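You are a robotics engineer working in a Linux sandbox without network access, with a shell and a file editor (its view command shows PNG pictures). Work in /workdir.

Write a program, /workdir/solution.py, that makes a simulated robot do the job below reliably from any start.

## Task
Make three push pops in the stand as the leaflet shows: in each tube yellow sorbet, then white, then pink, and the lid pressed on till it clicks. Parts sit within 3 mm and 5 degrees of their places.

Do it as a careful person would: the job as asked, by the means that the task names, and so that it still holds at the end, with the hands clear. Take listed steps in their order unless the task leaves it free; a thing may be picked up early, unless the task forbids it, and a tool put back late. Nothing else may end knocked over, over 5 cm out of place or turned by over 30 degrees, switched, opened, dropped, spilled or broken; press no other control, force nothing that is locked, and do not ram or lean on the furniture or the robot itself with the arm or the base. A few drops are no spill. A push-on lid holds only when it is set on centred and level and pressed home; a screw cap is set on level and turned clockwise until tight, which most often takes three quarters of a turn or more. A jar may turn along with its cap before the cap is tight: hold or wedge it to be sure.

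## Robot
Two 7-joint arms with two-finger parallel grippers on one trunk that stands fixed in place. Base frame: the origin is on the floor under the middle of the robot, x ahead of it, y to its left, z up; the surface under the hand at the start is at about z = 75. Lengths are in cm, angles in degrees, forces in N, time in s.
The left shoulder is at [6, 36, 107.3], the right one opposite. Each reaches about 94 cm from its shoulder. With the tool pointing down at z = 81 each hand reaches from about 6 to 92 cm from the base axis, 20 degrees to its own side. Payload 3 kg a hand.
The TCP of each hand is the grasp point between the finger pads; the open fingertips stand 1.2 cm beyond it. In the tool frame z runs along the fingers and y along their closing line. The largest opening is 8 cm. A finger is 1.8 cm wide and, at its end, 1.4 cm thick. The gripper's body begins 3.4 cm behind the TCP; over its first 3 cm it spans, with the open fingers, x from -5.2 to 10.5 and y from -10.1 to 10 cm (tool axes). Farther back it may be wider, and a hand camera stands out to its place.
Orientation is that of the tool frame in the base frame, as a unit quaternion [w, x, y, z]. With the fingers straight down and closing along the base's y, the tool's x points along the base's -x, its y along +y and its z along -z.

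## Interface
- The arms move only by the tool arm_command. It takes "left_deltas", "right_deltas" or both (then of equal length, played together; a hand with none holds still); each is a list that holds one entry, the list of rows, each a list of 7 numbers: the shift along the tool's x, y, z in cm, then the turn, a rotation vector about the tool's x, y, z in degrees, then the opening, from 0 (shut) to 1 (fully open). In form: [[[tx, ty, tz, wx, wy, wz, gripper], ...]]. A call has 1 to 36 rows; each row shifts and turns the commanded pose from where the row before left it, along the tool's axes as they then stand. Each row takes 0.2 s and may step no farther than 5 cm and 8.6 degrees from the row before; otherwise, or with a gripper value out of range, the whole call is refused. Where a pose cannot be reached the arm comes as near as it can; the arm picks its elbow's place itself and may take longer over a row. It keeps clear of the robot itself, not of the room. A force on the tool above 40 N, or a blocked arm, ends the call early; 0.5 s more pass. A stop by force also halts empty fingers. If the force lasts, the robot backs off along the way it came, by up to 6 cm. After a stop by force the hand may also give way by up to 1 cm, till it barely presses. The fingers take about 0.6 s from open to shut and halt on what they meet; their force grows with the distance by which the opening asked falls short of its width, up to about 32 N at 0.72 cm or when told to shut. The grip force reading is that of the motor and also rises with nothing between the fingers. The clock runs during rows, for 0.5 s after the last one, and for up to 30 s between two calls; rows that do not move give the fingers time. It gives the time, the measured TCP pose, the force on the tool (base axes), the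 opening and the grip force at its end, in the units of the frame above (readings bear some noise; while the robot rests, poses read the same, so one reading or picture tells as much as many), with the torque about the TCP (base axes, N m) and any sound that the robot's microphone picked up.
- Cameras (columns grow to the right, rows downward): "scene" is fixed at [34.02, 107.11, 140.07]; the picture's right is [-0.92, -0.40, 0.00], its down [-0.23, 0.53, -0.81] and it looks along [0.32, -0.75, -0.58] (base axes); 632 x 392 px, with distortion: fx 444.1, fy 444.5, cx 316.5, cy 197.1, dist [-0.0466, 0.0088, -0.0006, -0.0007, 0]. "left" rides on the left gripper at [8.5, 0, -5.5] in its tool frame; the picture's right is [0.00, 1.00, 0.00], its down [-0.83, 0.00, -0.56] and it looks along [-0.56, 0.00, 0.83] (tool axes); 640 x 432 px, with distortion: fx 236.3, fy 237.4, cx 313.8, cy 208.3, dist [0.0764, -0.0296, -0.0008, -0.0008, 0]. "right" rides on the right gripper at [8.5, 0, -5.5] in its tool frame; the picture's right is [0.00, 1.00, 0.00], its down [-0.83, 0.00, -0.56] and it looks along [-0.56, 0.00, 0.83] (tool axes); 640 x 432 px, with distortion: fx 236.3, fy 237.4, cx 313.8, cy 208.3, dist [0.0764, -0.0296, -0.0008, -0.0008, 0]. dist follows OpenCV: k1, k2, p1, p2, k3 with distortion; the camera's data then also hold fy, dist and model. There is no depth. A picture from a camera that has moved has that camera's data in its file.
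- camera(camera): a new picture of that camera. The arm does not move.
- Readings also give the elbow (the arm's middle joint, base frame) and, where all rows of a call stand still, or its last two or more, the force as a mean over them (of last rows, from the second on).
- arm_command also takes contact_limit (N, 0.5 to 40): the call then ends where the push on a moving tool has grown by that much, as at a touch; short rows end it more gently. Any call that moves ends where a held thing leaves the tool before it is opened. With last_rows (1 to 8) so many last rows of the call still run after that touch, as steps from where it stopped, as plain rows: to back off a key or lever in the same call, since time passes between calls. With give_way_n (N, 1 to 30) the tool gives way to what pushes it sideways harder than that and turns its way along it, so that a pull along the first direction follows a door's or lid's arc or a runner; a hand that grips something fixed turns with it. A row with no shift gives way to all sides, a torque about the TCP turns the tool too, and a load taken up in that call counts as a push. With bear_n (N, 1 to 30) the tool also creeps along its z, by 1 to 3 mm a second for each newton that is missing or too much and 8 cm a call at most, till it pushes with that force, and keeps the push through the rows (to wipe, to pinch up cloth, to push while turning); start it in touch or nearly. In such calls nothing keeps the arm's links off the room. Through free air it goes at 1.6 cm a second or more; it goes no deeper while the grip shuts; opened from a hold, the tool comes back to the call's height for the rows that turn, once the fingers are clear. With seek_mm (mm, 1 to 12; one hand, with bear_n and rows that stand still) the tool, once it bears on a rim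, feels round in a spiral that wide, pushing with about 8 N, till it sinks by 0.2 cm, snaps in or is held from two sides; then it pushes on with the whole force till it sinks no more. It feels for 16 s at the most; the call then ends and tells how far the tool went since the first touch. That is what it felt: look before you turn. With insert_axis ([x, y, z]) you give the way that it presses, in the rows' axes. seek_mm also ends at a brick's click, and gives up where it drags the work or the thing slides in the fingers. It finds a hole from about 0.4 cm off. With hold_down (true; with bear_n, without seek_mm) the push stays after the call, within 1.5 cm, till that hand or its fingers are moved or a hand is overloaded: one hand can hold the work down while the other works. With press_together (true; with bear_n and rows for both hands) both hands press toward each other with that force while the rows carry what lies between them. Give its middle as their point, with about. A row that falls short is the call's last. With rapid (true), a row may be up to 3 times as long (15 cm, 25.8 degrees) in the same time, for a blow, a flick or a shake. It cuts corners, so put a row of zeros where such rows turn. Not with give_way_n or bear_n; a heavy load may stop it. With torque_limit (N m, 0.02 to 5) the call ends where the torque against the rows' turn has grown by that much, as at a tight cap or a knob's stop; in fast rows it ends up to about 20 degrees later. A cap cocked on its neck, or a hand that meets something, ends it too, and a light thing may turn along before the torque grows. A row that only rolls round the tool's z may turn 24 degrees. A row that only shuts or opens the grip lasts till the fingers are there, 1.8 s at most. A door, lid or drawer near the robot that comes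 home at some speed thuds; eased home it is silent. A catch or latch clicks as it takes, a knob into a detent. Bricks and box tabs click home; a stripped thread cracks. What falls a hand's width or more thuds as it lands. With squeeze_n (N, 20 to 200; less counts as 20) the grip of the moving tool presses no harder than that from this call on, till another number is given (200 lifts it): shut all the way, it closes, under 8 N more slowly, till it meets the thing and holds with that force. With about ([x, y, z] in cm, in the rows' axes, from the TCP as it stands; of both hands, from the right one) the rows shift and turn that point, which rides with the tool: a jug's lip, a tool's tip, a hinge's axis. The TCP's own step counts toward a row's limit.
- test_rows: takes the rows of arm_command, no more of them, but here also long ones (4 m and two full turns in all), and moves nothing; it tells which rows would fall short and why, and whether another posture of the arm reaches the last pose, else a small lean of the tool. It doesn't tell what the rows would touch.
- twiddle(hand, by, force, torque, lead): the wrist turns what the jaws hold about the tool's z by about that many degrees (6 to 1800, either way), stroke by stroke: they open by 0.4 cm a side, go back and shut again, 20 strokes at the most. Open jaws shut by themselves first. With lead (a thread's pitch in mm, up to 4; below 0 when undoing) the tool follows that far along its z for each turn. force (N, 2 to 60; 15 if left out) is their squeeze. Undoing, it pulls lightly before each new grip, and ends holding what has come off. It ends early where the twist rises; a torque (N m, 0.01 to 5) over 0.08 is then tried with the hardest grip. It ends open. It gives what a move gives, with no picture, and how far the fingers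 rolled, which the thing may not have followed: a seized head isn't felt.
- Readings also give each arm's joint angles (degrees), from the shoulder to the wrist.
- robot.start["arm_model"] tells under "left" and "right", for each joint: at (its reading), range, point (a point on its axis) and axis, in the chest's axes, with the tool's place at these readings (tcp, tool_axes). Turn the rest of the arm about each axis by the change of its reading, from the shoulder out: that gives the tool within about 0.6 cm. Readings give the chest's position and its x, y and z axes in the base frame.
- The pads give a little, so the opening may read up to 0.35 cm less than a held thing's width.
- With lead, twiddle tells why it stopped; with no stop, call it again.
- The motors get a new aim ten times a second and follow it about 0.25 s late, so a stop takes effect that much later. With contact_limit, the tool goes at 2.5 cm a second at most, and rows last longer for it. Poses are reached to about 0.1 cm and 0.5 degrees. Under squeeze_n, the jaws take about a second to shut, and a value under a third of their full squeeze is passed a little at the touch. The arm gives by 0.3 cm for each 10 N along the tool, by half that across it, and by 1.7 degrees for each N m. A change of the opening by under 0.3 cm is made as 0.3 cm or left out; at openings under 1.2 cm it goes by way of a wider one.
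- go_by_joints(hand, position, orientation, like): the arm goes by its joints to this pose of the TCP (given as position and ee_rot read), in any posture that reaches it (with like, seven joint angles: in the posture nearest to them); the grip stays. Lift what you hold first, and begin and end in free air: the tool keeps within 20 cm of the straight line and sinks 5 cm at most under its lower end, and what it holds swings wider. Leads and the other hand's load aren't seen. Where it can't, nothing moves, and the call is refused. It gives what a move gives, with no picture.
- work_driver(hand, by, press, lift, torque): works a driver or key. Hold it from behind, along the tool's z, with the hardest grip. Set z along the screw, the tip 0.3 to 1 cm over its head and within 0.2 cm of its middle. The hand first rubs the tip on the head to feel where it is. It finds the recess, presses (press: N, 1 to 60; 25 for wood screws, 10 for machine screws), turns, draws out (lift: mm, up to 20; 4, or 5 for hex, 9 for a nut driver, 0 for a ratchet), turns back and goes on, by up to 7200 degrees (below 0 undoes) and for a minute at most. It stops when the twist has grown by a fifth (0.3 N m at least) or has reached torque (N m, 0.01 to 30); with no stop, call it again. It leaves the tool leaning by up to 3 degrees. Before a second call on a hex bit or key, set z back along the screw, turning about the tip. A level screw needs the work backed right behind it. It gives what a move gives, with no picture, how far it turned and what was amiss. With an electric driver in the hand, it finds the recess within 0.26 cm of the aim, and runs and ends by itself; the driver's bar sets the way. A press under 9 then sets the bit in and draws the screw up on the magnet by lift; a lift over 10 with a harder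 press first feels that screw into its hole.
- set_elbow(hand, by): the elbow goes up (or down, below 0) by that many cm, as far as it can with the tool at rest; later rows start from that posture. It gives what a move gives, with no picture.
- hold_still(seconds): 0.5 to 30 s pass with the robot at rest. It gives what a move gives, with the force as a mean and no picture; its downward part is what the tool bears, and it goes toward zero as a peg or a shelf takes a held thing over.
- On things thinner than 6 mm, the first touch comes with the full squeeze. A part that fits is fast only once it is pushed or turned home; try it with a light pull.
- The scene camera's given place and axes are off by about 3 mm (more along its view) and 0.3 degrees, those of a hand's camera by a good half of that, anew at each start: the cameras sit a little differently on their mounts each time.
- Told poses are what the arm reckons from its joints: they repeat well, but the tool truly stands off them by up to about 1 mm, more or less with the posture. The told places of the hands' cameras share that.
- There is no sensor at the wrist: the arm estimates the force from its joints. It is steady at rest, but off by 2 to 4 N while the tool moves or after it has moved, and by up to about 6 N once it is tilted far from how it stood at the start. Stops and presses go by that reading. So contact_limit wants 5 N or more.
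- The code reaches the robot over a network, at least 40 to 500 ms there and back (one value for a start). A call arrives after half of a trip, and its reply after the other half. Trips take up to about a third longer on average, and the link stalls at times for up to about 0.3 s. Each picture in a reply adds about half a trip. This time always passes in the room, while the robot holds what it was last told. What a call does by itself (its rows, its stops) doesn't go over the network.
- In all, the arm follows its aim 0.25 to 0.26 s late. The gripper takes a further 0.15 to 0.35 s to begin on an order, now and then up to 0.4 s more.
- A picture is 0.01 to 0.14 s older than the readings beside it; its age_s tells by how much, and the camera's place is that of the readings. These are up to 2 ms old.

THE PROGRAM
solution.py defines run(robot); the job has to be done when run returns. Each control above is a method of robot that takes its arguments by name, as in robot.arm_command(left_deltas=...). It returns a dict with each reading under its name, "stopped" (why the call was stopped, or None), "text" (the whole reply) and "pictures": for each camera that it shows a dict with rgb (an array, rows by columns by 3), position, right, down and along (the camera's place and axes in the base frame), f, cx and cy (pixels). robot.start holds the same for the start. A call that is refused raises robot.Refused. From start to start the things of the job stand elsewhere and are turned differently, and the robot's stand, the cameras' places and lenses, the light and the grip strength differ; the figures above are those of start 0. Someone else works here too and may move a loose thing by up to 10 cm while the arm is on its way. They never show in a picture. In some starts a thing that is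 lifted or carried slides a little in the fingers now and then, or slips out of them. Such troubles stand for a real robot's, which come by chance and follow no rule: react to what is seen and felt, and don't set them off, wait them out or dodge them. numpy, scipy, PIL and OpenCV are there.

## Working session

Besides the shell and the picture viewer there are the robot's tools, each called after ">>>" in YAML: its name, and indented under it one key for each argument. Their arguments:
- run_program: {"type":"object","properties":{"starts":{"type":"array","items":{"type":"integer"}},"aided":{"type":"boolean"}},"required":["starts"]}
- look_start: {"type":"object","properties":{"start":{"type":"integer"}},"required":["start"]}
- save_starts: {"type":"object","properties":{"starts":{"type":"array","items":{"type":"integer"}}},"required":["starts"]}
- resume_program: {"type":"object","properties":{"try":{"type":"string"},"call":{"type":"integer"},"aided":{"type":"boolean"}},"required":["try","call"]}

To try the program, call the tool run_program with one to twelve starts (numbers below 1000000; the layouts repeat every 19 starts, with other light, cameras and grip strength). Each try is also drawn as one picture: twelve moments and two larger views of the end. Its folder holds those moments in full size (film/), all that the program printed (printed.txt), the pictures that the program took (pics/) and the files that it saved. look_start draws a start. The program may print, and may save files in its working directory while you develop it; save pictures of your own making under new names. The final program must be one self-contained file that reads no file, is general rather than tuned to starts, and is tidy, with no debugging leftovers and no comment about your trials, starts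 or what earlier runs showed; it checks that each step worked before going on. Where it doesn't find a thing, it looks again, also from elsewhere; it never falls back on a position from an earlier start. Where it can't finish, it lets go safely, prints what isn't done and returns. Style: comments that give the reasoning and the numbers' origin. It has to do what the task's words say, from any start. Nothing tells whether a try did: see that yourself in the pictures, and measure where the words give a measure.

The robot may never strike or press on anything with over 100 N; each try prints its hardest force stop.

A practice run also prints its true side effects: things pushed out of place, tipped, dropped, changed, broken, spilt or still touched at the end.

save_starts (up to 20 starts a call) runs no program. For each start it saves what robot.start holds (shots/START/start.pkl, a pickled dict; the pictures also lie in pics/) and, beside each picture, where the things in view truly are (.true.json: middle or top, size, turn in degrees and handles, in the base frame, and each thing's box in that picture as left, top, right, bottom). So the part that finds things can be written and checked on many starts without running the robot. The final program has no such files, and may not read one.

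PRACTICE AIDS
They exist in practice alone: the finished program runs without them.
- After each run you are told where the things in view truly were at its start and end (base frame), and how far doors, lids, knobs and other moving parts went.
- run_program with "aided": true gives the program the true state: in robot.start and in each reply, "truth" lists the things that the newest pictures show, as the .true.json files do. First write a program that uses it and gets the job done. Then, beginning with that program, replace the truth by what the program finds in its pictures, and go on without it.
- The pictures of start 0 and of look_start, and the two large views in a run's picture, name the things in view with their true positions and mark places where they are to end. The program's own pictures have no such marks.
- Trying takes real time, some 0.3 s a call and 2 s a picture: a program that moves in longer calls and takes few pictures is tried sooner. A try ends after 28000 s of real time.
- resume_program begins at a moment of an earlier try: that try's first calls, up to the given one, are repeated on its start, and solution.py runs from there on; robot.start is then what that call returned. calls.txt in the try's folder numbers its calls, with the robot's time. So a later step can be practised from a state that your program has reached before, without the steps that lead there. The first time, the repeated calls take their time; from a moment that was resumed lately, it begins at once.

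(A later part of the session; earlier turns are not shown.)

```bash
cd /workdir && cat src/p2_find.py
```

```text
# ---------------------------------------------------------------------------------------------
# Finding things
# ---------------------------------------------------------------------------------------------
@dataclass(eq=False)
class Part:
    kind: Kind
    origin: np.ndarray
    axis: np.ndarray
    support: float = 1.0              # the share of its outline that was found in the picture

    def outline(self, eye):
        if self.kind is TUBE:
            return tube_outline(self.origin, self.axis, eye)
        return turned_outline(self.kind.profile, self.origin, self.axis, eye, count=60)

    def points(self):
        return turned_points(self.kind.profile, self.origin, self.axis)

    def distance(self, points):
        profile = self.kind.profile
        return np.min([cylinder_distance(points, self.origin + h0 * self.axis, self.axis, max(r0, r1), h1 - h0)
                       for (h0, r0), (h1, r1) in zip(profile, profile[1:]) if h1 > h0], axis=0)

    def moved(self, shift, rotation=np.eye(3)):
        """The part turned about the frame's origin and then shifted."""
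        return Part(self.kind, rotation @ self.origin + shift, rotation @ self.axis, self.support)


@dataclass(eq=False)
class Stand:
    centre: np.ndarray                # the middle of its top face
    yaw: float
    support: float = 1.0

    def hole(self, index):
        return self.centre + (index - 1) * HOLE_PITCH * heading(self.yaw)


@dataclass(eq=False)
class Leaflet:
    foot: np.ndarray                  # the middle of its lower edge
    yaw: float                        # the way it leans

    def axes(self):
        """Columns: into its back, along its foot, up its face."""
        return turn(UP, self.yaw) @ turn([0, 1, 0], LEAFLET_LEAN)

    def corners(self):
        half = LEAFLET_WIDTH / 2
        return self.foot + grid((0, -half, 0), (0, half, LEAFLET_HEIGHT), 3).reshape(-1, 3) @ self.axes().T


class Plan:
    """A level square of the room, sampled evenly, so that a shape looks alike all over it."""

    def __init__(self, middle, reach, z, step):
        self.points = grid(at_height(middle, z) - [reach, reach, 0],
                           at_height(middle, z) + [reach, reach, 0], step)[:, :, 0]
        self.step = self.points[1, 0, 0] - self.points[0, 0, 0]

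    def mean(self, layer, inside, size, yaw=0.0):
        """Mean of a layer over a shape about each point; inside(along, across) gives the shape."""
        cells = int(size / self.step) + 1
        x, y = np.mgrid[-cells:cells + 1, -cells:cells + 1] * self.step
        cos, sin, _ = heading(yaw)
        kernel = inside(cos * x + sin * y, cos * y - sin * x).astype(np.float32)
        return cv2.filter2D(layer.astype(np.float32), -1, kernel / kernel.sum())

    def peaks(self, score, least, gap, count):
        """Cells of the highest scores, at least a gap apart."""
        score, found = score.copy(), []
        while len(found) < count and score.max() > least:
            found.append(np.unravel_index(score.argmax(), score.shape))
            score[np.linalg.norm(self.points - self.points[found[-1]], axis=-1) < gap] = -np.inf
        return found


def distinct(parts):
    """Of several sightings of one part, keep the best. A tube goes by the middle of its stick,
    which is also shared by a sighting that has the cup at the wrong end."""
    def mark(part):
        return part.origin + part.axis * part.kind.profile[0][0] / 2

    kept = []
    for part in sorted(parts, key=lambda p: -p.support):
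        if all(apart(mark(part), mark(other)) > 3 for other in kept):
            kept.append(part)
    return kept


def measure_disc(view, kind, origin, reach, height_spread=0.2):
    """Fit a disc that lies flat within reach of the given place; None if there is no such disc."""
    def model(numbers, _):
        return Part(kind, numbers, UP).outline(view.eye)

    start = origin + best_shift(view, model(origin, view), level_shifts(view, origin, reach))[0]
    found, support = fit([view], model, start, start, (2, 2, height_spread))
    face = disc_points(found + kind.height * UP, UP, kind.radius - 0.5)
    if support < 0.5 or view.share(kind.colour, face) < 0.85 or abs(found[2] - origin[2]) > 4 * height_spread:
        return None
    return Part(kind, found, UP, support)


def find_discs(view, kind, middle, reach):
    """The discs of one kind that lie flat within reach of a place."""
    plan = Plan(middle, reach + 4, kind.rests_at + kind.height, 0.25)
    pixels = view.project(plan.points)
    seen, hue = view.sees(pixels), view.shows(kind.colour, pixels)

    def face(layer):
        return plan.mean(layer, lambda x, y: np.hypot(x, y) < kind.radius - 0.3, 3)

    def ring(layer):
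        def inside(x, y):
            return np.abs(np.hypot(x, y) - kind.radius - 0.6) < 0.35
        return plan.mean(layer * seen, inside, 4) / np.maximum(plan.mean(seen, inside, 4), 0.1)

    # A coloured disc stands out by its hue, a white one by being about a third brighter.
    layer, least = (view.read(view.shade, pixels), 0.08) if kind.colour == "white" else (hue, 0.4)
    score = np.where(face(hue) > 0.85, face(layer) - ring(layer), 0)
    found = [measure_disc(view, kind, at_height(plan.points[cell], kind.rests_at), 0.8)
             for cell in plan.peaks(score, least, 3.5, 12)]
    return distinct(d for d in found if d and apart(d.origin, middle) < reach)


def align_stand(view, stand, filled, reach, swing):
    """The place within reach, and the turn within swing, that lay the stand's outline best on edges."""
    shifts, tries = level_shifts(view, stand.centre, reach), []
    for yaw in stand.yaw + np.linspace(-swing, swing, 17):
        shift, merit = best_shift(view, stand_outline(stand.centre, yaw, filled, view.eye), shifts)
        tries.append(Stand(stand.centre + shift, yaw, merit))
    return max(tries, key=lambda s: s.support)


def measure_stand(view, stand, filled):
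    """Fit the stand near a place. Creases run 2 or 3 pixels beside its edges, so the fit has to
    start nearer than that."""
    def model(numbers, _):
        return stand_outline(at_height(numbers, STAND_TOP), numbers[2], filled, view.eye)

    stand = align_stand(view, stand, filled, 1.0, 3.0)
    start = (stand.centre[0], stand.centre[1], stand.yaw)
    numbers, support = fit([view], model, start, start, (1, 1, 3), (1.5, 1.5))
    return Stand(at_height(numbers, STAND_TOP), numbers[2], support)


def find_stand(views, middle, reach, filled, last_yaw):
    """Search for the stand as a plate-sized patch of wood, then settle it on its edges."""
    plan = Plan(middle, reach, STAND_TOP, 0.5)
    pixels = [view.project(plan.points) for view in views]
    seen = sum(view.sees(p) for view, p in zip(views, pixels))
    wood = sum(view.shows("wood", p) for view, p in zip(views, pixels)) / np.maximum(seen, 2)
    half = STAND_BOXES[3, 1]
    yaws = last_yaw + np.arange(-90, 90, 5)  # it looks alike from both ends; the holes keep their numbers
    scores = np.array([plan.mean(wood, lambda x, y: (np.abs(x) < half[0]) & (np.abs(y) < half[1]), 13, yaw)
                       for yaw in yaws])
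    found = []
    for cell in plan.peaks(scores.max(0), 0.25, 6, 4):
        centre, rough_yaw = plan.points[cell], yaws[scores[:, cell[0], cell[1]].argmax()]
        view = max(views, key=lambda v: v.sees(v.project(disc_points(centre, UP, 12))).sum()
                   - np.linalg.norm(v.eye - centre) / 10)
        found.append(measure_stand(view, align_stand(view, Stand(centre, rough_yaw), filled, 4.0, 16.0), filled))
    best = max(found, key=lambda s: s.support, default=None)
    return best if best and best.support > 0.6 else None


def measure_hole(view, centre):
    """Fit an empty hole of the stand within 1.5 cm of a place; None if no dark hole is there."""
    def model(numbers, _):
        return turned_outline(((0.0, HOLE_RADIUS),), at_height(numbers, STAND_TOP), UP, view.eye, count=30)

    start = centre + best_shift(view, model(centre, view), level_shifts(view, centre, 1.5))[0]
    numbers, support = fit([view], model, start[:2], start[:2], (1, 1))
    found = at_height(numbers, STAND_TOP)
    inside, around = (np.median(view.read(view.shade, view.project(found + radius * spokes(UP, 12))))
                      for radius in (0.5 * HOLE_RADIUS, 1.7 * HOLE_RADIUS))
    return found if support > 0.6 and inside < around - 0.3 else None


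def stick_shows(view, origin, axis):
    """The share of a stick's length that is grey and brighter than what lies to both its sides."""
    core = origin - np.linspace(2.0, STICK - 0.6, 12)[:, None] * axis
    aside = 0.85 * unit(np.cross(axis, view.eye - core))
    middle, left, right = (view.read(view.shade, view.project(core + side * aside)) for side in (0, 1, -1))
    return np.mean((middle > np.maximum(left, right) + 0.04) & view.shows("white", view.project(core)))


def measure_tube(view, tube, reach):
    """Fit a tube that lies level near the given place; None if there is no such tube."""
    def model(numbers, _):
        return tube_outline(numbers[:3], heading(numbers[3]), view.eye)

    across = np.cross(UP, tube.axis)
    shifts = level_shifts(view, tube.origin, reach)
    shifts = shifts[np.abs(shifts @ across) < 0.7]
    tries = []
    for yaw in bearing(tube.axis) + np.arange(-6, 6.1, 1.5):
        origin = tube.origin + (heading(yaw) - tube.axis) * STICK / 2  # turned about the stick's middle
        shift, merit = best_shift(view, tube_outline(origin, heading(yaw), view.eye), shifts)
        tries.append((merit, np.append(origin + shift, yaw)))
    start = max(tries, key=lambda t: t[0])[1]
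    prior = np.append(at_height(start, TUBE.rests_at), start[3])
    numbers, support = fit([view], model, start, prior, (2, 2, 0.4, 10))
    found = Part(TUBE, numbers[:3], heading(numbers[3]), support)
    # A stick alone does not tell at which end the cup is.
    cup_in_sight = view.sees(view.project(turned_points(((0.0, 2.0), (2.0, 2.0)), found.origin, found.axis))).mean() > 0.9
    return found if support > 0.45 and cup_in_sight and stick_shows(view, found.origin, found.axis) > 0.7 else None


def find_tubes(view, middle, reach):
    """The lying tubes whose cups begin within reach of a place. The white stick gives them away."""
    plan = Plan(middle, reach + STICK + 2, TUBE.rests_at, 0.2)
    pixels = view.project(plan.points)
    shade, grey = view.read(view.shade, pixels), view.shows("white", pixels)
    yaws = np.arange(0, 180, 7.5)
    scores = []
    for yaw in yaws:
        def strip(layer, side):
            return plan.mean(layer, lambda x, y: (np.abs(x) < 2.2) & (np.abs(y - side) < 0.25), 3, yaw)
        ridge = strip(shade, 0) - np.maximum(strip(shade, 0.95), strip(shade, -0.95))
        scores.append(ridge * (strip(grey, 0) > 0.95))
    scores = np.array(scores)
    found = []
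    for cell in plan.peaks(scores.max(0), 0.08, 3.5, 12):
        yaw = yaws[scores[:, cell[0], cell[1]].argmax()]
        for axis in (heading(yaw), -heading(yaw)):
            found.append(measure_tube(view, Part(TUBE, plan.points[cell] + axis * STICK / 2, axis), 2.0))
    return [t for t in distinct(filter(None, found)) if apart(t.origin, middle) < reach]


def find_parts(view, kind, middle, reach):
    return find_tubes(view, middle, reach) if kind is TUBE else find_discs(view, kind, middle, reach)


def measure_held(view, load):
    """Fit a part in the fingers, given and returned in the tool frame. Between flat pads it can
    only slide along them and swing about their closing line."""
    def slid(numbers):
        return load.moved(numbers[:3], turn([0, 1, 0], numbers[3]))

    def model(numbers, _):
        return slid(numbers).moved(view.tcp, view.tool_axes).outline(view.eye)

    # One picture hardly tells a shift along its rays from a swing, so the fit keeps near the known
    # grasp, and a real slide has to explain the picture clearly better.
    numbers, support = fit([view], model, np.zeros(4), np.zeros(4), (0.2, 0.2, 0.03, 0.5))
    shifts = grid((-1.8, 0, -1.8), (1.8, 0, 1.8), 0.09).reshape(-1, 3) @ view.tool_axes.T
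    tries = []
    for swing in np.arange(-30, 31, 3):
        shift, merit = best_shift(view, model(np.array([0, numbers[1], 0, swing]), view), shifts)
        tries.append((merit, np.append(shift @ view.tool_axes + [0, numbers[1], 0], swing)))
    start = max(tries, key=lambda t: t[0])[1]
    other, other_support = fit([view], model, start, start, (0.3, 0.2, 0.3, 4))
    if other_support > support + 0.1:
        numbers, support = other, other_support
    found = slid(numbers)
    found.support = support
    return found


def measure_seated(view, kind, hole):
    """Looking down a hole's axis: how far above its seat a part is, or None if it is not on top there."""
    def model(numbers, _):
        return Part(kind, numbers, UP).outline(view.eye)

    seat = at_height(hole, kind.seat)
    top = seat + UP * (PISTON_TOP if kind is TUBE else kind.height)
    if view.share(kind.colour, disc_points(top, UP, 1.5)) < 0.6:
        return None
    rise, merit = best_shift(view, model(seat, view), grid((-0.2, -0.2, -0.5), (0.2, 0.2, MOUTH - seat[2]), 0.1).reshape(-1, 3))
    numbers, support = fit([view], model, seat + rise, seat + rise, (0.2, 0.2, 0.5))
    return numbers[2] - seat[2], support


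def find_leaflet(views, middle):
    """The leaflet's foot is a long step from the grey table up to white paper, facing the robot."""
    plan = Plan(middle, 45, TABLE, 0.5)
    steps, counts = 0, 0
    for view in views:
        before, behind = (view.project(plan.points + [dx, 0, 0]) for dx in (-0.5, 0.5))
        seen = view.sees(before) & view.sees(behind)
        step = np.clip(view.read(view.shade, behind) - view.read(view.shade, before), -0.15, 0.15)
        steps += step * (view.shows("white", before) & view.shows("white", behind))
        counts += seen
    steps /= np.maximum(counts, 1)
    yaws = np.arange(-20, 20.1, 1)
    scores = np.array([plan.mean(steps, lambda x, y: (np.abs(x) < 0.5) & (np.abs(y) < LEAFLET_WIDTH / 2), 22, yaw)
                       for yaw in yaws])
    scores *= (plan.points[..., 0] > middle[0]) & (np.abs(plan.points[..., 1] - middle[1]) < 20)
    for cell in plan.peaks(scores.max(0), 0.06, 1, 1):
        return Leaflet(plan.points[cell], yaws[scores[:, cell[0], cell[1]].argmax()])
    return None


def bare_table(views, plan):
    """For each point of a plan, the radius of plain table round it: grey and without edges in
    at least one view, which sees past whatever hides it in the others."""
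    bare = np.zeros(plan.points.shape[:2], bool)
    for view in views:
        pixels = view.project(plan.points)
        shade = ndimage.gaussian_filter(view.read(view.shade, pixels), 0.7)
        slope = np.hypot(*np.gradient(shade, plan.step))
        bare |= ndimage.binary_erosion(view.shows("white", pixels) & (slope < 0.06))
    return ndimage.distance_transform_edt(np.pad(bare, 1))[1:-1, 1:-1] * plan.step
```

```bash
cd /workdir && cat src/p3_move.py
```

```text
# ---------------------------------------------------------------------------------------------
# Moving an arm
# ---------------------------------------------------------------------------------------------
class Mishap(Exception):
    """A step did not work, or cannot be done as things stand."""


@dataclass(eq=False)
class Pose:
    position: np.ndarray
    yaw: float
    lean: float = 0.0
    roll: float = 0.0

    @property
    def angles(self):
        return np.array([self.yaw, self.lean, self.roll])

    @cached_property
    def axes(self):
        return attitude(*self.angles)

    def moved(self, shift):
        return replace(self, position=self.position + shift)

    def at(self, z):
        return replace(self, position=at_height(self.position, z))

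    def above(self, z):
        return self.at(max(z, self.position[2]))


def between(poses, step, rate):
    """The poses along a way, after its first, at most step cm and rate degrees apart."""
    way = []
    for a, b in zip(poses, poses[1:]):
        shift, swing = b.position - a.position, b.angles - a.angles
        count = int(np.ceil(max(np.linalg.norm(shift) / step, np.linalg.norm(swing) / rate) - 1e-3))
        way += [Pose(a.position + s * shift, *(a.angles + s * swing)) for s in np.linspace(0, 1, count + 1)[1:]]
    return way


class Arm:
    """One arm: its readings, the pose it was last told, and what it holds."""

    MOST_ROWS, LINK_RADIUS = 36, 7.0
    # From the arm's model: the last joint lies 20.7 cm behind the TCP and 8.8 cm beside the wrist
    # joint, which can be 24 to 71.5 cm from the shoulder. The forearm points 12 degrees under the
    # line from elbow to wrist, and the hand bends up against it by 33 degrees at most.
    FLANGE, WRIST_OFFSET, WRIST_REACH = 20.7, 8.8, (24.0, 71.5)
    UPPER_ARM, FOREARM, FOREARM_KINK, MOST_BEND = 32.7, 39.3, 12.1, 33.0

    def __init__(self, robot, side):
        self.robot, self.side, self.reading = robot, side, robot.start
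        model = robot.start["arm_model"][side]
        self.shoulder = robot.start["chest position"] + np.dot(model["point"][0], robot.start["chest axes"])
        sense = -np.sign(np.dot(model["axis"][-1], model["tool_axes"][2]))
        self.twists = np.sort(sense * np.array(model["range"][-1]))
        self.rest = self.read("joint angles")
        self.mount = np.zeros(6)      # correction of the camera's told place
        self.opening = MAX_OPENING
        self.load = None              # the part in the fingers, in the tool frame
        self.take_bearings()

    def read(self, name):
        return self.reading[f"{self.side}_{name}"]

    def measured(self):
        w, x, y, z = self.read("ee_rot")
        return np.array(self.read("position")), Rotation.from_quat([x, y, z, w]).as_matrix()

    def take_bearings(self):
        """Rows count from the commanded pose, which after a stop is where the tool got to."""
        self.aim = position, axes = self.measured()
        yaw, pitch, roll = Rotation.from_matrix(axes * [-1, 1, -1]).as_euler("ZYX", degrees=True)
        self.pose = self.unwound(Pose(position, yaw, -pitch, roll))

    def azimuth(self, position):
        return bearing(position - self.shoulder)

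    def unwound(self, pose):
        """The same pose with its yaw counted so that the last joint need not pass its stops."""
        middle = self.azimuth(pose.position) + self.twists.mean()
        return replace(pose, yaw=middle + wrap(pose.yaw - middle))

    def wrist(self, pose):
        along = pose.axes[:, 2]
        flange = pose.position - self.FLANGE * along
        toward = self.shoulder - flange
        return flange + self.WRIST_OFFSET * unit(toward - (toward @ along) * along)

    def slack(self, pose):
        """How far a pose is inside the arm's limits: in cm of stretch, with 3 cm of folding,
        4 degrees of the wrist's bend or 10 of its twist counting as much as 1."""
        offset = self.wrist(pose) - self.shoulder
        stretch, out = np.linalg.norm(offset), unit(offset * [1, 1, 0])
        at_wrist = (stretch ** 2 + self.FOREARM ** 2 - self.UPPER_ARM ** 2) / (2 * stretch * self.FOREARM)
        forearm = np.degrees(np.arcsin(offset[2] / stretch) - np.arccos(min(at_wrist, 1.0))) - self.FOREARM_KINK
        bend = wrap(bearing([pose.axes[:, 2] @ out, pose.axes[2, 2]]) - forearm)
        twist = pose.yaw - self.azimuth(pose.position)
        return min((stretch - self.WRIST_REACH[0]) / 3, self.WRIST_REACH[1] - stretch, (self.MOST_BEND - bend) / 4 - 1,
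                   (twist - self.twists[0]) / 10 - 1, (self.twists[1] - twist) / 10 - 1)

    def rows(self, way):
        position, axes = self.aim
        rows = []
        for pose in way:
            rotation = Rotation.from_matrix(axes.T @ pose.axes).as_rotvec(degrees=True)
            rows.append(np.r_[(pose.position - position) @ axes, rotation, self.opening / MAX_OPENING].tolist())
            position, axes = pose.position, pose.axes
        return {f"{self.side}_deltas": [rows]}

    def can(self, poses):
        """Ask the robot whether the arm can pass these poses."""
        way = between([self.pose, *poses], 30, 30)
        if not 0 < len(way) <= self.MOST_ROWS:
            return not way
        try:
            return f"{self.side} hand would fall short" not in self.robot.test_rows(**self.rows(way))
        except self.robot.Refused:
            return False

    def play(self, way, **options):
        """Run one row for each pose. Returns why the arm stopped short, or None."""
        for first in range(0, len(way), self.MOST_ROWS):
            piece = way[first:first + self.MOST_ROWS]
            self.reading = self.robot.arm_command(**self.rows(piece), **options)
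            self.pose, self.aim = piece[-1], (piece[-1].position, piece[-1].axes)
            stop = self.reading["stopped"] or ("out of reach" in self.reading["text"] and "out of reach")
            if stop:
                self.take_bearings()
                return stop
        return None

    def go(self, *poses, step=3.5):
        """Move through free air."""
        way = between([self.pose, *poses], step, 7.0)
        stop = self.play(way)
        if stop and self.load is None and "held thing" in stop:  # only the part just let go of
            stop = self.play(between([self.pose, *poses], step, 7.0))
        if way and not stop and np.linalg.norm(self.measured()[0] - way[-1].position) > 1.0:
            self.take_bearings()
            stop = "it fell short"
        if stop:
            raise Mishap(f"the {self.side} arm stopped: {stop}")

    def feel(self, pose, limit, step=0.5):
        """Move till the push on the tool has grown by limit. True if the pose was reached."""
        return not self.play(between([self.pose, pose], step, 3.0), contact_limit=limit)

    def set_opening(self, opening):
        """A single still row lasts till the fingers are there and lets them close without overshoot."""
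        if opening != self.opening:
            self.opening = opening
            self.play([self.pose])

    def spans(self, kind):
        """Whether the jaws stand as wide as such a part, less what their pads give."""
        return abs(self.read("gripper_width") - 2 * kind.radius) < 0.4

    def elbow_out(self):
        return abs(self.read("joint angles")[2]) > 40

    def straighten(self):
        """Go back to the elbow-up posture of the start, at the present pose."""
        self.reading = self.robot.go_by_joints(hand=self.side, position=self.read("position"),
                                               orientation=self.read("ee_rot"), like=self.rest)
        self.take_bearings()

    def look(self):
        picture = self.robot.camera(camera=self.side)["pictures"][self.side]
        return View(picture, *self.measured(), self.read("gripper_width"), self.mount)

    def carried(self, pose):
        """The load in the base frame when the tool is at a pose."""
        return self.load.moved(pose.position, pose.axes)

    def grasped(self, part):
        """A part of the room in the tool frame."""
        position, axes = self.measured()
        return part.moved(-position).moved(0.0, axes.T)

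    def hull(self, pose):
        """Points of the hand behind the fingers, and of the forearm's middle line. The elbow stays
        up, so the straight line to the shoulder is the forearm's lowest course."""
        wrist = self.wrist(pose)
        forearm = wrist + np.arange(0, 25, 4)[:, None] * unit(self.shoulder - wrist)
        return pose.position + HAND_POINTS @ pose.axes.T, forearm


# ---------------------------------------------------------------------------------------------
# The room as far as it is known, and ways through it
# ---------------------------------------------------------------------------------------------
class Room:
    def __init__(self):
        self.stand = self.leaflet = None
        self.loose = []               # the parts that still lie about
        self.pops = [[], [], []]      # the kinds that are in place at each hole
        self.bare = None              # a plan of the table and the radius of bare table at each point

    def filled(self):
        return [bool(pop) for pop in self.pops]

    def standing(self):
        """The tubes in the stand and the lids on them."""
        return [Part(kind, at_height(self.stand.hole(i), kind.seat), UP) for i, pop in enumerate(self.pops)
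                for kind in (TUBE, LID) if kind in pop]

    def screen(self, view):
        """Leave the leaflet's drawings and what is in the stand out of a search for loose parts."""
        if self.leaflet:
            view.hide(self.leaflet.corners())
        for box in STAND_BOXES[[0, 3]]:
            view.hide(self.stand.centre + grid(*box, 3).reshape(-1, 3) @ turn(UP, self.stand.yaw).T)
        for part in self.standing():
            view.hide(part.points())
        return view

    def distance(self, points, spare=None):
        """Distance of points from the nearest thing on the table, but for one that is to be touched."""
        gaps = [np.full(len(points), np.inf)]
        if self.stand:
            gaps += [box_distance(points, self.stand.centre, turn(UP, self.stand.yaw), *box) for box in STAND_BOXES]
        if self.leaflet:
            gaps.append(box_distance(points, self.leaflet.foot, self.leaflet.axes(),
                                     (-0.7, -LEAFLET_WIDTH / 2 - 1, 0), (15, LEAFLET_WIDTH / 2 + 1, LEAFLET_HEIGHT)))
        gaps += [part.distance(points) for part in self.loose + self.standing()
                 if spare is None or apart(part.origin, spare) > 2]
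        return np.min(gaps, axis=0)

    def clearance(self, arm, poses, opening, spare=None):
        """The least room to spare for the arm at some poses; below 0 if it comes too near."""
        hand, forearm = (np.concatenate(v) for v in zip(*map(arm.hull, poses)))
        fingers = np.concatenate([p.position + np.concatenate(finger_pieces(opening)) @ p.axes.T for p in poses])
        # Where the table is not bare, the tray's rim or the rack may stand up to 1.3 cm high.
        low = hand[hand[:, 2] < TABLE + 2.0]
        if len(low) and (low[:, 2] < TABLE + 0.7 + 1.3 * (self.bare_radius(low) < 0.5)).any():
            return -1.0
        return min(self.distance(fingers, spare).min() * 2, self.distance(hand, spare).min() - 0.6,
                   self.distance(forearm).min() - arm.LINK_RADIUS, forearm[:, 2].min() - TABLE - arm.LINK_RADIUS)

    def bare_radius(self, points):
        plan, radii = self.bare
        cells = (points - plan.points[0, 0])[:, :2].T / plan.step
        return ndimage.map_coordinates(radii, cells, order=1)

    def route(self, arm, goal):
        """A way from the arm's pose to a goal, or None: up, across and down, no higher than needed.
        Far out only some attitudes are in reach, so there it may have to swing in to turn."""
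        opening = max(arm.opening, arm.read("gripper_width"))
        for height in TABLE + np.array([0, 15, 22, 27, 32]):
            for radius in (np.inf, 68, 56):
                ends = [pose.above(height) for pose in (arm.pose, goal)]
                inner = [pose.moved(min(radius - apart(pose.position, arm.shoulder), 0)
                                    * heading(arm.azimuth(pose.position))) for pose in ends]
                across = [ends[0], *between([ends[0], *inner, ends[1]], 3.0, 12.0)]
                if min(arm.slack(pose) for pose in across) < min(arm.slack(arm.pose), 0):
                    continue
                room = self.clearance(arm, across, opening)
                if arm.load:
                    room = min(room, self.distance(np.concatenate([arm.carried(p).points() for p in across])).min())
                if room > 1.5:
                    return [ends[0], *inner, ends[1], goal]
        return None

    def choose(self, arm, options, opening, spare=None):
        """Of some manoeuvres, each a cost and the poses to pass, take the cheapest that the arm can
        reach and that keeps clear. Returns the way to its first pose, and its poses."""
        queue = []
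        for cost, poses in options:
            first = arm.unwound(poses[0])
            poses = [replace(pose, yaw=pose.yaw + first.yaw - poses[0].yaw) for pose in poses]
            slack = min(arm.slack(pose) for pose in poses)
            if slack > 0:
                queue.append((cost + 8 * max(2.5 - slack, 0), len(queue), False, poses))
        heapq.heapify(queue)
        while queue:                  # the dear checks are made only for what is still the cheapest
            cost, number, clear, poses = heapq.heappop(queue)
            if clear:
                way = self.route(arm, poses[0])
                if way and arm.can(way + poses[1:]):
                    return way, poses
            else:
                room = self.clearance(arm, [poses[0], *between(poses, 2.0, 12.0)], opening, spare)
                if room > 0:
                    heapq.heappush(queue, (cost + 30 * max(1.2 - room, 0), number, True, poses))
        raise Mishap(f"the {arm.side} arm has no clear way")
```

```bash
cd /workdir && cat src/p4_job.py
```

```text
# ---------------------------------------------------------------------------------------------
# The job
# ---------------------------------------------------------------------------------------------
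YAWS = np.arange(-180, 180, 15)
HOVER = 7.0                           # from this far above a grasp the camera sees a part all round
TUBE_LEAN = -48.0                     # a lying tube is taken like this, so that upright the lean is 42
TUBE_HOLD = CUP - 1.8                 # and this far up its cup, so that the hand clears the other tubes
# Sorbet dents from about 7 N on, and the jaws may press with 20 N from 1 mm under a thing's width.
# A round is 4.1 to 4.2 cm wide, so the opening asked creeps down from just over 4.1 till it is held.
SOFT_GRIPS, SOFT_FORCE = np.arange(4.12, 3.9, -0.03), 1.0
ATTEMPTS = 7


def level_pose(load, origin, yaw, tilt=0.0):
    """The pose that puts a load's origin at a place, its axis upright or tilted ahead by tilt."""
    lean = bearing([-load.axis[2], -load.axis[0]]) - tilt
    return Pose(origin - attitude(yaw, lean) @ load.origin, yaw, lean)


def laying_pose(load, spot, yaw):
    """The pose that lays a load on the table: a disc flat, a tube on its side."""
    if load.kind is TUBE:
        return level_pose(load, at_height(spot, TABLE + TUBE_RADIUS), yaw, 90.0)
    return level_pose(load, at_height(spot, TABLE), yaw)


def grasp_pose(part, yaw, lean, roll=0.0):
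    """The pose that brings the pads' middle, 0.5 cm beyond the TCP, onto a part's axis."""
    if part.kind is TUBE:
        yaw += wrap(bearing(part.axis) - yaw)
        return Pose(part.origin + 0.5 * CUP * part.axis - 0.5 * attitude(yaw, lean, roll)[:, 2], yaw, lean, roll)
    # A round is taken by its upper half, so that its lower centimetre is in the tube before the
    # fingertips meet the rim. A lid is taken as low as the table allows.
    tips = part.origin[2] + (0.3 if part.kind is LID else 0.95)
    return Pose(at_height(part.origin - 0.5 * attitude(yaw, lean)[:, 2], tips + fingertip_drop(lean)), yaw, lean)


class Job:
    def __init__(self, robot):
        self.left, self.right = Arm(robot, "left"), Arm(robot, "right")
        self.room = Room()
        self.surveys = 0

    # ----- getting about

    def start(self, arm, options, opening=None, spare=None):
        """Go to the first pose of the best of some manoeuvres, and return its poses."""
        way, poses = self.room.choose(arm, options, opening or arm.opening, spare)
        arm.go(*way)
        return poses

    def twist(self, arm, position, yaw):
        """A cost: with the camera on the robot's side the last joint is mid-range and glare is least."""
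        return abs(wrap(yaw - arm.azimuth(position))) / 6

    def park(self, arm):
        """Go high up before the shoulder. Work near the shoulder swings the elbow out for good, and
        this is the place to undo that."""
        self.start(arm, [(0, [Pose(arm.shoulder + [42, 0, 0], 0.0)])])
        if arm.elbow_out() and not arm.load:
            arm.straighten()

    # ----- looking

    def look(self, arm):
        """A picture with the load left out."""
        view = arm.look()
        if arm.load:
            view.hide(arm.carried(arm.pose).points())
        return view

    def survey(self):
        """Look over all the table that the left hand reaches, each time from somewhere else."""
        arm, room = self.left, self.room
        dx, dy, yaw = ((0, 0, 0), (4, -9, -20), (-4, 9, 20))[self.surveys % 3]
        self.surveys += 1
        views = []
        for x, y in ((42, 30), (62, 30), (62, -2), (62, -34), (42, -34), (42, -2)):
            place = at_height(arm.shoulder + [x + dx, y + dy, 0], TABLE + 31)
            with suppress(Mishap):    # the other views overlap enough to do without one
                self.start(arm, [(inward, [Pose(place - inward * heading(arm.azimuth(place)), yaw, -10.0)])
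                                 for inward in (0, 4, 8, 12)])
            views.append(self.look(arm))
        middle = at_height(arm.shoulder + [52, 0, 0], TABLE)
        stand = find_stand(views, middle, 45, room.filled(), room.stand.yaw if room.stand else 0.0)
        if not stand:
            raise Mishap("the stand is not in sight")
        room.stand = stand
        room.leaflet = room.leaflet or find_leaflet(views, stand.centre)
        if not arm.mount.any():
            self.calibrate(arm)
        for view in views:
            view.remount(arm.mount)
        plan = Plan(middle, 60, TABLE, 0.5)
        room.bare = plan, bare_table(views, plan)
        room.loose = []
        for kind in KINDS:
            found = [part for view in views for part in find_parts(room.screen(view), kind, view.eye + [8, 0, 0], 32)]
            room.loose += distinct(found)[:3 - sum(kind in pop for pop in room.pops)]

    def calibrate(self, arm):
        """The camera sits some 2 mm off its told place. Views of the empty stand from three sides
        only agree once that is corrected."""
        stand, views = self.room.stand, []
        for twist in (0, -65, 65):
            yaw = arm.azimuth(stand.centre) + twist
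            self.start(arm, [(0, [Pose(stand.centre + 14 * UP, yaw)])])
            views.append(arm.look())

        def model(numbers, view):
            view.remount(numbers[3:])
            return stand_outline(at_height(numbers, STAND_TOP), numbers[2], self.room.filled(), view.eye)

        start = np.r_[stand.centre[:2], stand.yaw, np.zeros(6)]
        numbers, support = fit(views, model, start, start, (1, 1, 2) + (0.2,) * 6, (6, 4, 3, 2, 1.5, 1.5))
        if support < 0.7:
            raise Mishap("the stand is not where it was")
        arm.mount, self.room.stand = numbers[3:], Stand(at_height(numbers, STAND_TOP), numbers[2])

    def sight(self, arm, part):
        """Measure a loose part again from near by."""
        found = find_parts(self.room.screen(arm.look()), part.kind, part.origin, 2.5)
        if not found:
            raise Mishap(f"the {part.kind.name} is not where it was")
        part.origin, part.axis, part.support = found[0].origin, found[0].axis, found[0].support

    def sight_load(self, arm):
        """Measure how the load sits in the fingers, and return the picture. The shut jaws tell whether
        a tube or a lid is there at all, and a clear tube may show too few edges to be measured anew."""
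        view = arm.look()
        kind, load = arm.load.kind, measure_held(view, arm.load)
        seen = load.support > 0.5
        if not (seen if kind in SORBETS else arm.spans(kind)):
            raise Mishap(f"the {kind.name} is not in the fingers")
        if seen:
            arm.load = load
        return view

    def sight_stand(self, arm):
        """Measure the load and the stand in one picture, so that the camera's errors shift both alike."""
        view = self.sight_load(arm)
        view.hide(arm.carried(arm.pose).points())
        stand = measure_stand(view, self.room.stand, self.room.filled())
        if stand.support < 0.6:
            raise Mishap("the stand is not where it was")
        self.room.stand = stand

    # ----- taking and setting down

    def grasps(self, arm, part):
        """The ways to come down on a part. Leaning the hand adds reach and gets it past the stand."""
        if part.kind is TUBE:
            options = [(abs(lean) + 4 * abs(roll), grasp_pose(part, 0.0, lean, roll))
                       for lean in (0, 10, 20, -10, -20, -30) for roll in (0, 8, -8, 14, -14)]
        else:
            options = [(abs(lean) + self.twist(arm, part.origin, yaw), grasp_pose(part, yaw, lean))
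                       for yaw in YAWS for lean in (0, 10, 20, 25, 30, -10, -20, -30, -38)]
        return [(cost, [grasp.moved(HOVER * UP), grasp]) for cost, grasp in options]

    def take(self, arm, part):
        kind = part.kind
        arm.set_opening(kind.opening)
        _, grasp = self.start(arm, self.grasps(arm, part), spare=part.origin)
        # Look from above and once more just over it, since someone may move it meanwhile.
        for height in (kind.radius + 1.5 if kind is TUBE else 2.5, 0.0):
            self.sight(arm, part)
            grasp = grasp_pose(part, *grasp.angles)
            if height or apart(grasp.position, arm.pose.position) > 0.2:
                arm.go(grasp.moved(height * UP) if height else grasp.at(arm.pose.position[2]), step=2.0)
        if not arm.feel(grasp, 6):
            raise Mishap(f"the fingers met something on the way to the {kind.name}")
        self.close_on(arm, part)
        self.room.loose.remove(part)
        arm.go(grasp.moved(HOVER * UP), step=1.5)
        self.sight_load(arm)

    def close_on(self, arm, part):
        kind = part.kind
        for opening in SOFT_GRIPS if kind in SORBETS else [0.0]:
            arm.set_opening(opening)
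            if arm.read("grip_force") >= SOFT_FORCE and arm.spans(kind):
                arm.load = arm.grasped(part)
                arm.load.origin[1] = arm.load.axis[1] = 0.0  # the jaws centre and align it
                return
            arm.set_opening(kind.opening)  # they only make steps of 0.3 cm or more
        raise Mishap(f"the fingers did not close on the {kind.name}")

    def let_go(self, arm):
        part, arm.load = arm.carried(arm.pose), None
        arm.set_opening(part.kind.opening)
        return part

    def layings(self, arm):
        """The places on bare table, with 5 cm to spare, where the load could be laid: (spot, pose)."""
        plan, radii = self.room.bare
        spots = plan.points[::6, ::6][radii[::6, ::6] > 5.0]
        for spot in spots[self.room.distance(spots + UP) > 5.0]:
            for yaw in arm.azimuth(spot) + np.arange(-90, 91, 30):
                ends = spot + np.outer([-STICK, CUP], heading(yaw))
                if arm.load.kind is not TUBE or self.room.bare_radius(ends).min() > 5.0:
                    yield spot, laying_pose(arm.load, spot, yaw)

    def lay(self, arm, pose):
        """Bring the load down till the table bears it, and let go."""
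        arm.go(pose.moved(1.2 * UP), step=2.0)
        arm.feel(pose.moved(-0.1 * UP), 5, step=0.3)
        return self.let_go(arm)

    def set_down(self, arm):
        """Leave the load on bare table, where the left hand reaches it with ease."""
        options = [(abs(apart(spot, self.left.shoulder) - 55) + self.twist(arm, spot, pose.yaw)
                    + apart(spot, arm.pose.position) / 3, [pose.moved(HOVER * UP), pose])
                   for spot, pose in self.layings(arm)]
        hover, pose = self.start(arm, options, arm.load.kind.opening)
        part = self.lay(arm, pose)
        self.room.loose.append(part)
        arm.go(hover)
        return part

    def fetch(self, kind):
        """Get a part of this kind into the left hand. The right brings one that is out of its reach."""
        arm = self.left
        if not any(part.kind is kind for part in self.room.loose):
            self.survey()
        parts = sorted((part for part in self.room.loose if part.kind is kind),
                       key=lambda part: apart(part.origin, arm.shoulder))
        if not parts:
            raise Mishap(f"no {kind.name} is in sight")
        if arm.elbow_out():
            self.park(arm)
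        for part in parts:
            with suppress(Mishap):
                self.room.choose(arm, self.grasps(arm, part), kind.opening, part.origin)
                break
        else:
            self.park(arm)
            self.take(self.right, parts[0])
            part = self.set_down(self.right)
            self.park(self.right)
        self.take(arm, part)
        if kind is TUBE:
            self.regrasp_tube(arm)

    def regrasp_tube(self, arm):
        """To stand a tube up, the hand has to hold it aslant from the mouth's side, and the rack is
        too far out for that. So lay it on bare table nearer in and swing the hand round it. The jaws
        stay just beside it, so that it cannot roll off."""
        options = []
        for spot, laid in self.layings(arm):
            aslant = Pose(spot + TUBE_HOLD * heading(laid.yaw) + (TUBE_RADIUS + 0.05) * UP, laid.yaw, TUBE_LEAN)
            options.append((apart(spot, arm.pose.position) + self.twist(arm, spot, laid.yaw),
                            [laid.moved(HOVER * UP), laid, aslant, aslant.moved(12 * UP)]))
        *_, aslant, lifted = self.start(arm, options, TUBE.opening)
        axis = heading(aslant.yaw)
        tube = Part(TUBE, at_height(aslant.position - TUBE_HOLD * axis, TABLE + TUBE_RADIUS), axis)
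        self.sight_load(arm)
        self.lay(arm, laying_pose(arm.load, tube.origin, aslant.yaw))
        arm.go(aslant)
        self.close_on(arm, tube)
        arm.go(lifted, step=2.0)
        self.sight_load(arm)

    # ----- putting in

    def line_up(self, arm, index, height):
        """The pose, at the hand's present yaw, that holds the load upright this high over a hole."""
        return level_pose(arm.load, at_height(self.room.stand.hole(index), height), arm.pose.yaw)

    def come_over(self, arm, index, high, low):
        """Bring the load high over a hole, from a side that also allows it to go low, and look at the
        stand. Seen from across the stand, the neighbouring tubes hide nothing."""
        hole, stand_yaw = self.room.stand.hole(index), self.room.stand.yaw
        options = []
        for yaw in stand_yaw + YAWS:
            over, down = (level_pose(arm.load, at_height(hole, z), yaw) for z in (high, low))
            # At the lean of an upright tube the camera would look past the stand.
            looking = replace(over, lean=10.0) if arm.load.kind is TUBE else over
            options.append((abs(wrap(2 * (yaw - stand_yaw) - 180)) / 6 + self.twist(arm, hole, yaw),
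                            [looking, over, down]))
        self.start(arm, options, arm.load.kind.opening, spare=hole)
        self.sight_stand(arm)

    def put_tube(self, arm, index):
        tip_in = STAND_TOP + STICK    # the tube's height when its tip is level with the plate
        high = MOUTH + STICK + 1.5
        self.come_over(arm, index, high, STAND_TOP - 0.4)
        arm.go(self.line_up(arm, index, high))
        if not arm.feel(self.line_up(arm, index, tip_in + 1.0), 8):
            raise Mishap("the stick met something above the stand")
        hole = measure_hole(self.sight_load(arm), self.room.stand.hole(index))
        if hole is None:
            raise Mishap("the hole is not where it was")
        self.room.stand.centre += hole - self.room.stand.hole(index)
        arm.go(self.line_up(arm, index, tip_in + 0.4), step=0.5)
        for limit in (6, 8, 8):       # once the tip is in, a stop may be mere rubbing
            arm.feel(self.line_up(arm, index, STAND_TOP - 0.4), limit)
            height = arm.carried(arm.pose).origin[2]
            if not STAND_TOP + 0.5 < height < tip_in - 1.0:
                break
        if height > STAND_TOP + 0.5:
            arm.go(self.line_up(arm, index, tip_in + 1.0), step=1.5)
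            raise Mishap("the stick missed its hole")

    def come_to_mouth(self, arm, index):
        self.come_over(arm, index, MOUTH + 3.5, MOUTH - 1.1)
        arm.go(self.line_up(arm, index, MOUTH + 0.6), step=1.5)
        self.sight_stand(arm)
        arm.go(self.line_up(arm, index, MOUTH + 0.3), step=0.5)

    def put_round(self, arm, index):
        self.come_to_mouth(arm, index)
        # The fingers do not fit into the tube: they stop 1 mm over the rim, and the round slides down.
        arm.feel(arm.pose.at(MOUTH + 0.1 + fingertip_drop(arm.pose.lean)), 5, step=0.3)
        # The grip is so light that a round which meets the rim just swings or rides up in it.
        self.sight_load(arm)
        part = arm.carried(arm.pose)
        if part.origin[2] > MOUTH - 0.3 or part.axis[2] < np.cos(np.radians(10)):
            raise Mishap("the round did not go into the mouth")

    def put_lid(self, arm, index):
        self.come_to_mouth(arm, index)
        if not self.press(arm, self.line_up(arm, index, LID.seat)):
            raise Mishap("the lid did not click")

    def press(self, arm, home):
        """A lid clicks at about 20 N. The arm gives by 1 cm under 30 N, so the aim lies that much deeper."""
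        arm.feel(home.moved(-1.2 * UP), 28, step=0.12)
        clicked = "snap" in str(arm.reading.get("heard"))
        arm.go(arm.pose.moved(0.3 * UP), step=0.3)
        return clicked

    def put(self, arm, index):
        kind = arm.load.kind
        (self.put_tube if kind is TUBE else self.put_lid if kind is LID else self.put_round)(arm, index)
        self.room.pops[index].append(kind)
        self.let_go(arm)
        arm.go(arm.pose.moved(5 * UP), step=2.0)

    def in_place(self, kind, index):
        """Look straight down into a tube to see whether a part is on top there and at its height."""
        arm, hole = self.left, self.room.stand.hole(index)
        self.start(arm, [(abs(yaw - arm.pose.yaw), [Pose(at_height(hole + 6 * heading(yaw), MOUTH + 8), yaw)])
                         for yaw in arm.pose.yaw + YAWS])
        found = measure_seated(arm.look(), kind, hole)
        self.room.pops[index] = list(KINDS[:KINDS.index(kind) + (found is not None)])
        return found is not None

    def add(self, kind, index):
        """Put one part in its place; after a mishap, take stock and try again."""
        arm = self.left
        for attempt in range(ATTEMPTS):
            try:
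                if attempt:
                    self.recover(attempt)
                    if not arm.load and self.in_place(kind, index):
                        return
                if not arm.load:
                    self.fetch(kind)
                self.put(arm, index)
                if self.in_place(kind, index):
                    return
                raise Mishap("it is not in its place")
            except Mishap as mishap:
                print(f"{kind.name} for place {index + 1}: {mishap}")
        raise Mishap(f"the {kind.name} could not be put in place {index + 1}")

    def withdraw(self, arm):
        """Straight up is the one way that is free wherever the hand has stopped."""
        arm.go(arm.pose.above(min(arm.pose.position[2] + HOVER, MOUTH + 8)), step=1.5)

    def recover(self, attempt):
        for arm in (self.right, self.left):
            self.withdraw(arm)
        if self.right.load:
            self.set_down(self.right)
        self.park(self.right)
        arm = self.left
        self.survey()
        if arm.load:
            with suppress(Mishap):
                self.sight_load(arm)
                if attempt % 2:
                    return
            self.set_down(arm)
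            self.survey()

    def make_pops(self):
        self.park(self.right)
        self.survey()
        # Near its shoulder the arm has the fewest attitudes to choose from, so that end comes first.
        order = min((0, 1, 2), (2, 1, 0), key=lambda o: apart(self.room.stand.hole(o[0]), self.left.shoulder))
        for kind in KINDS:
            for index in order:
                self.add(kind, index)


def run(robot):
    job = Job(robot)
    try:
        job.make_pops()
    except Mishap as mishap:
        print("Not done:", mishap)
    job.park(job.left)
```

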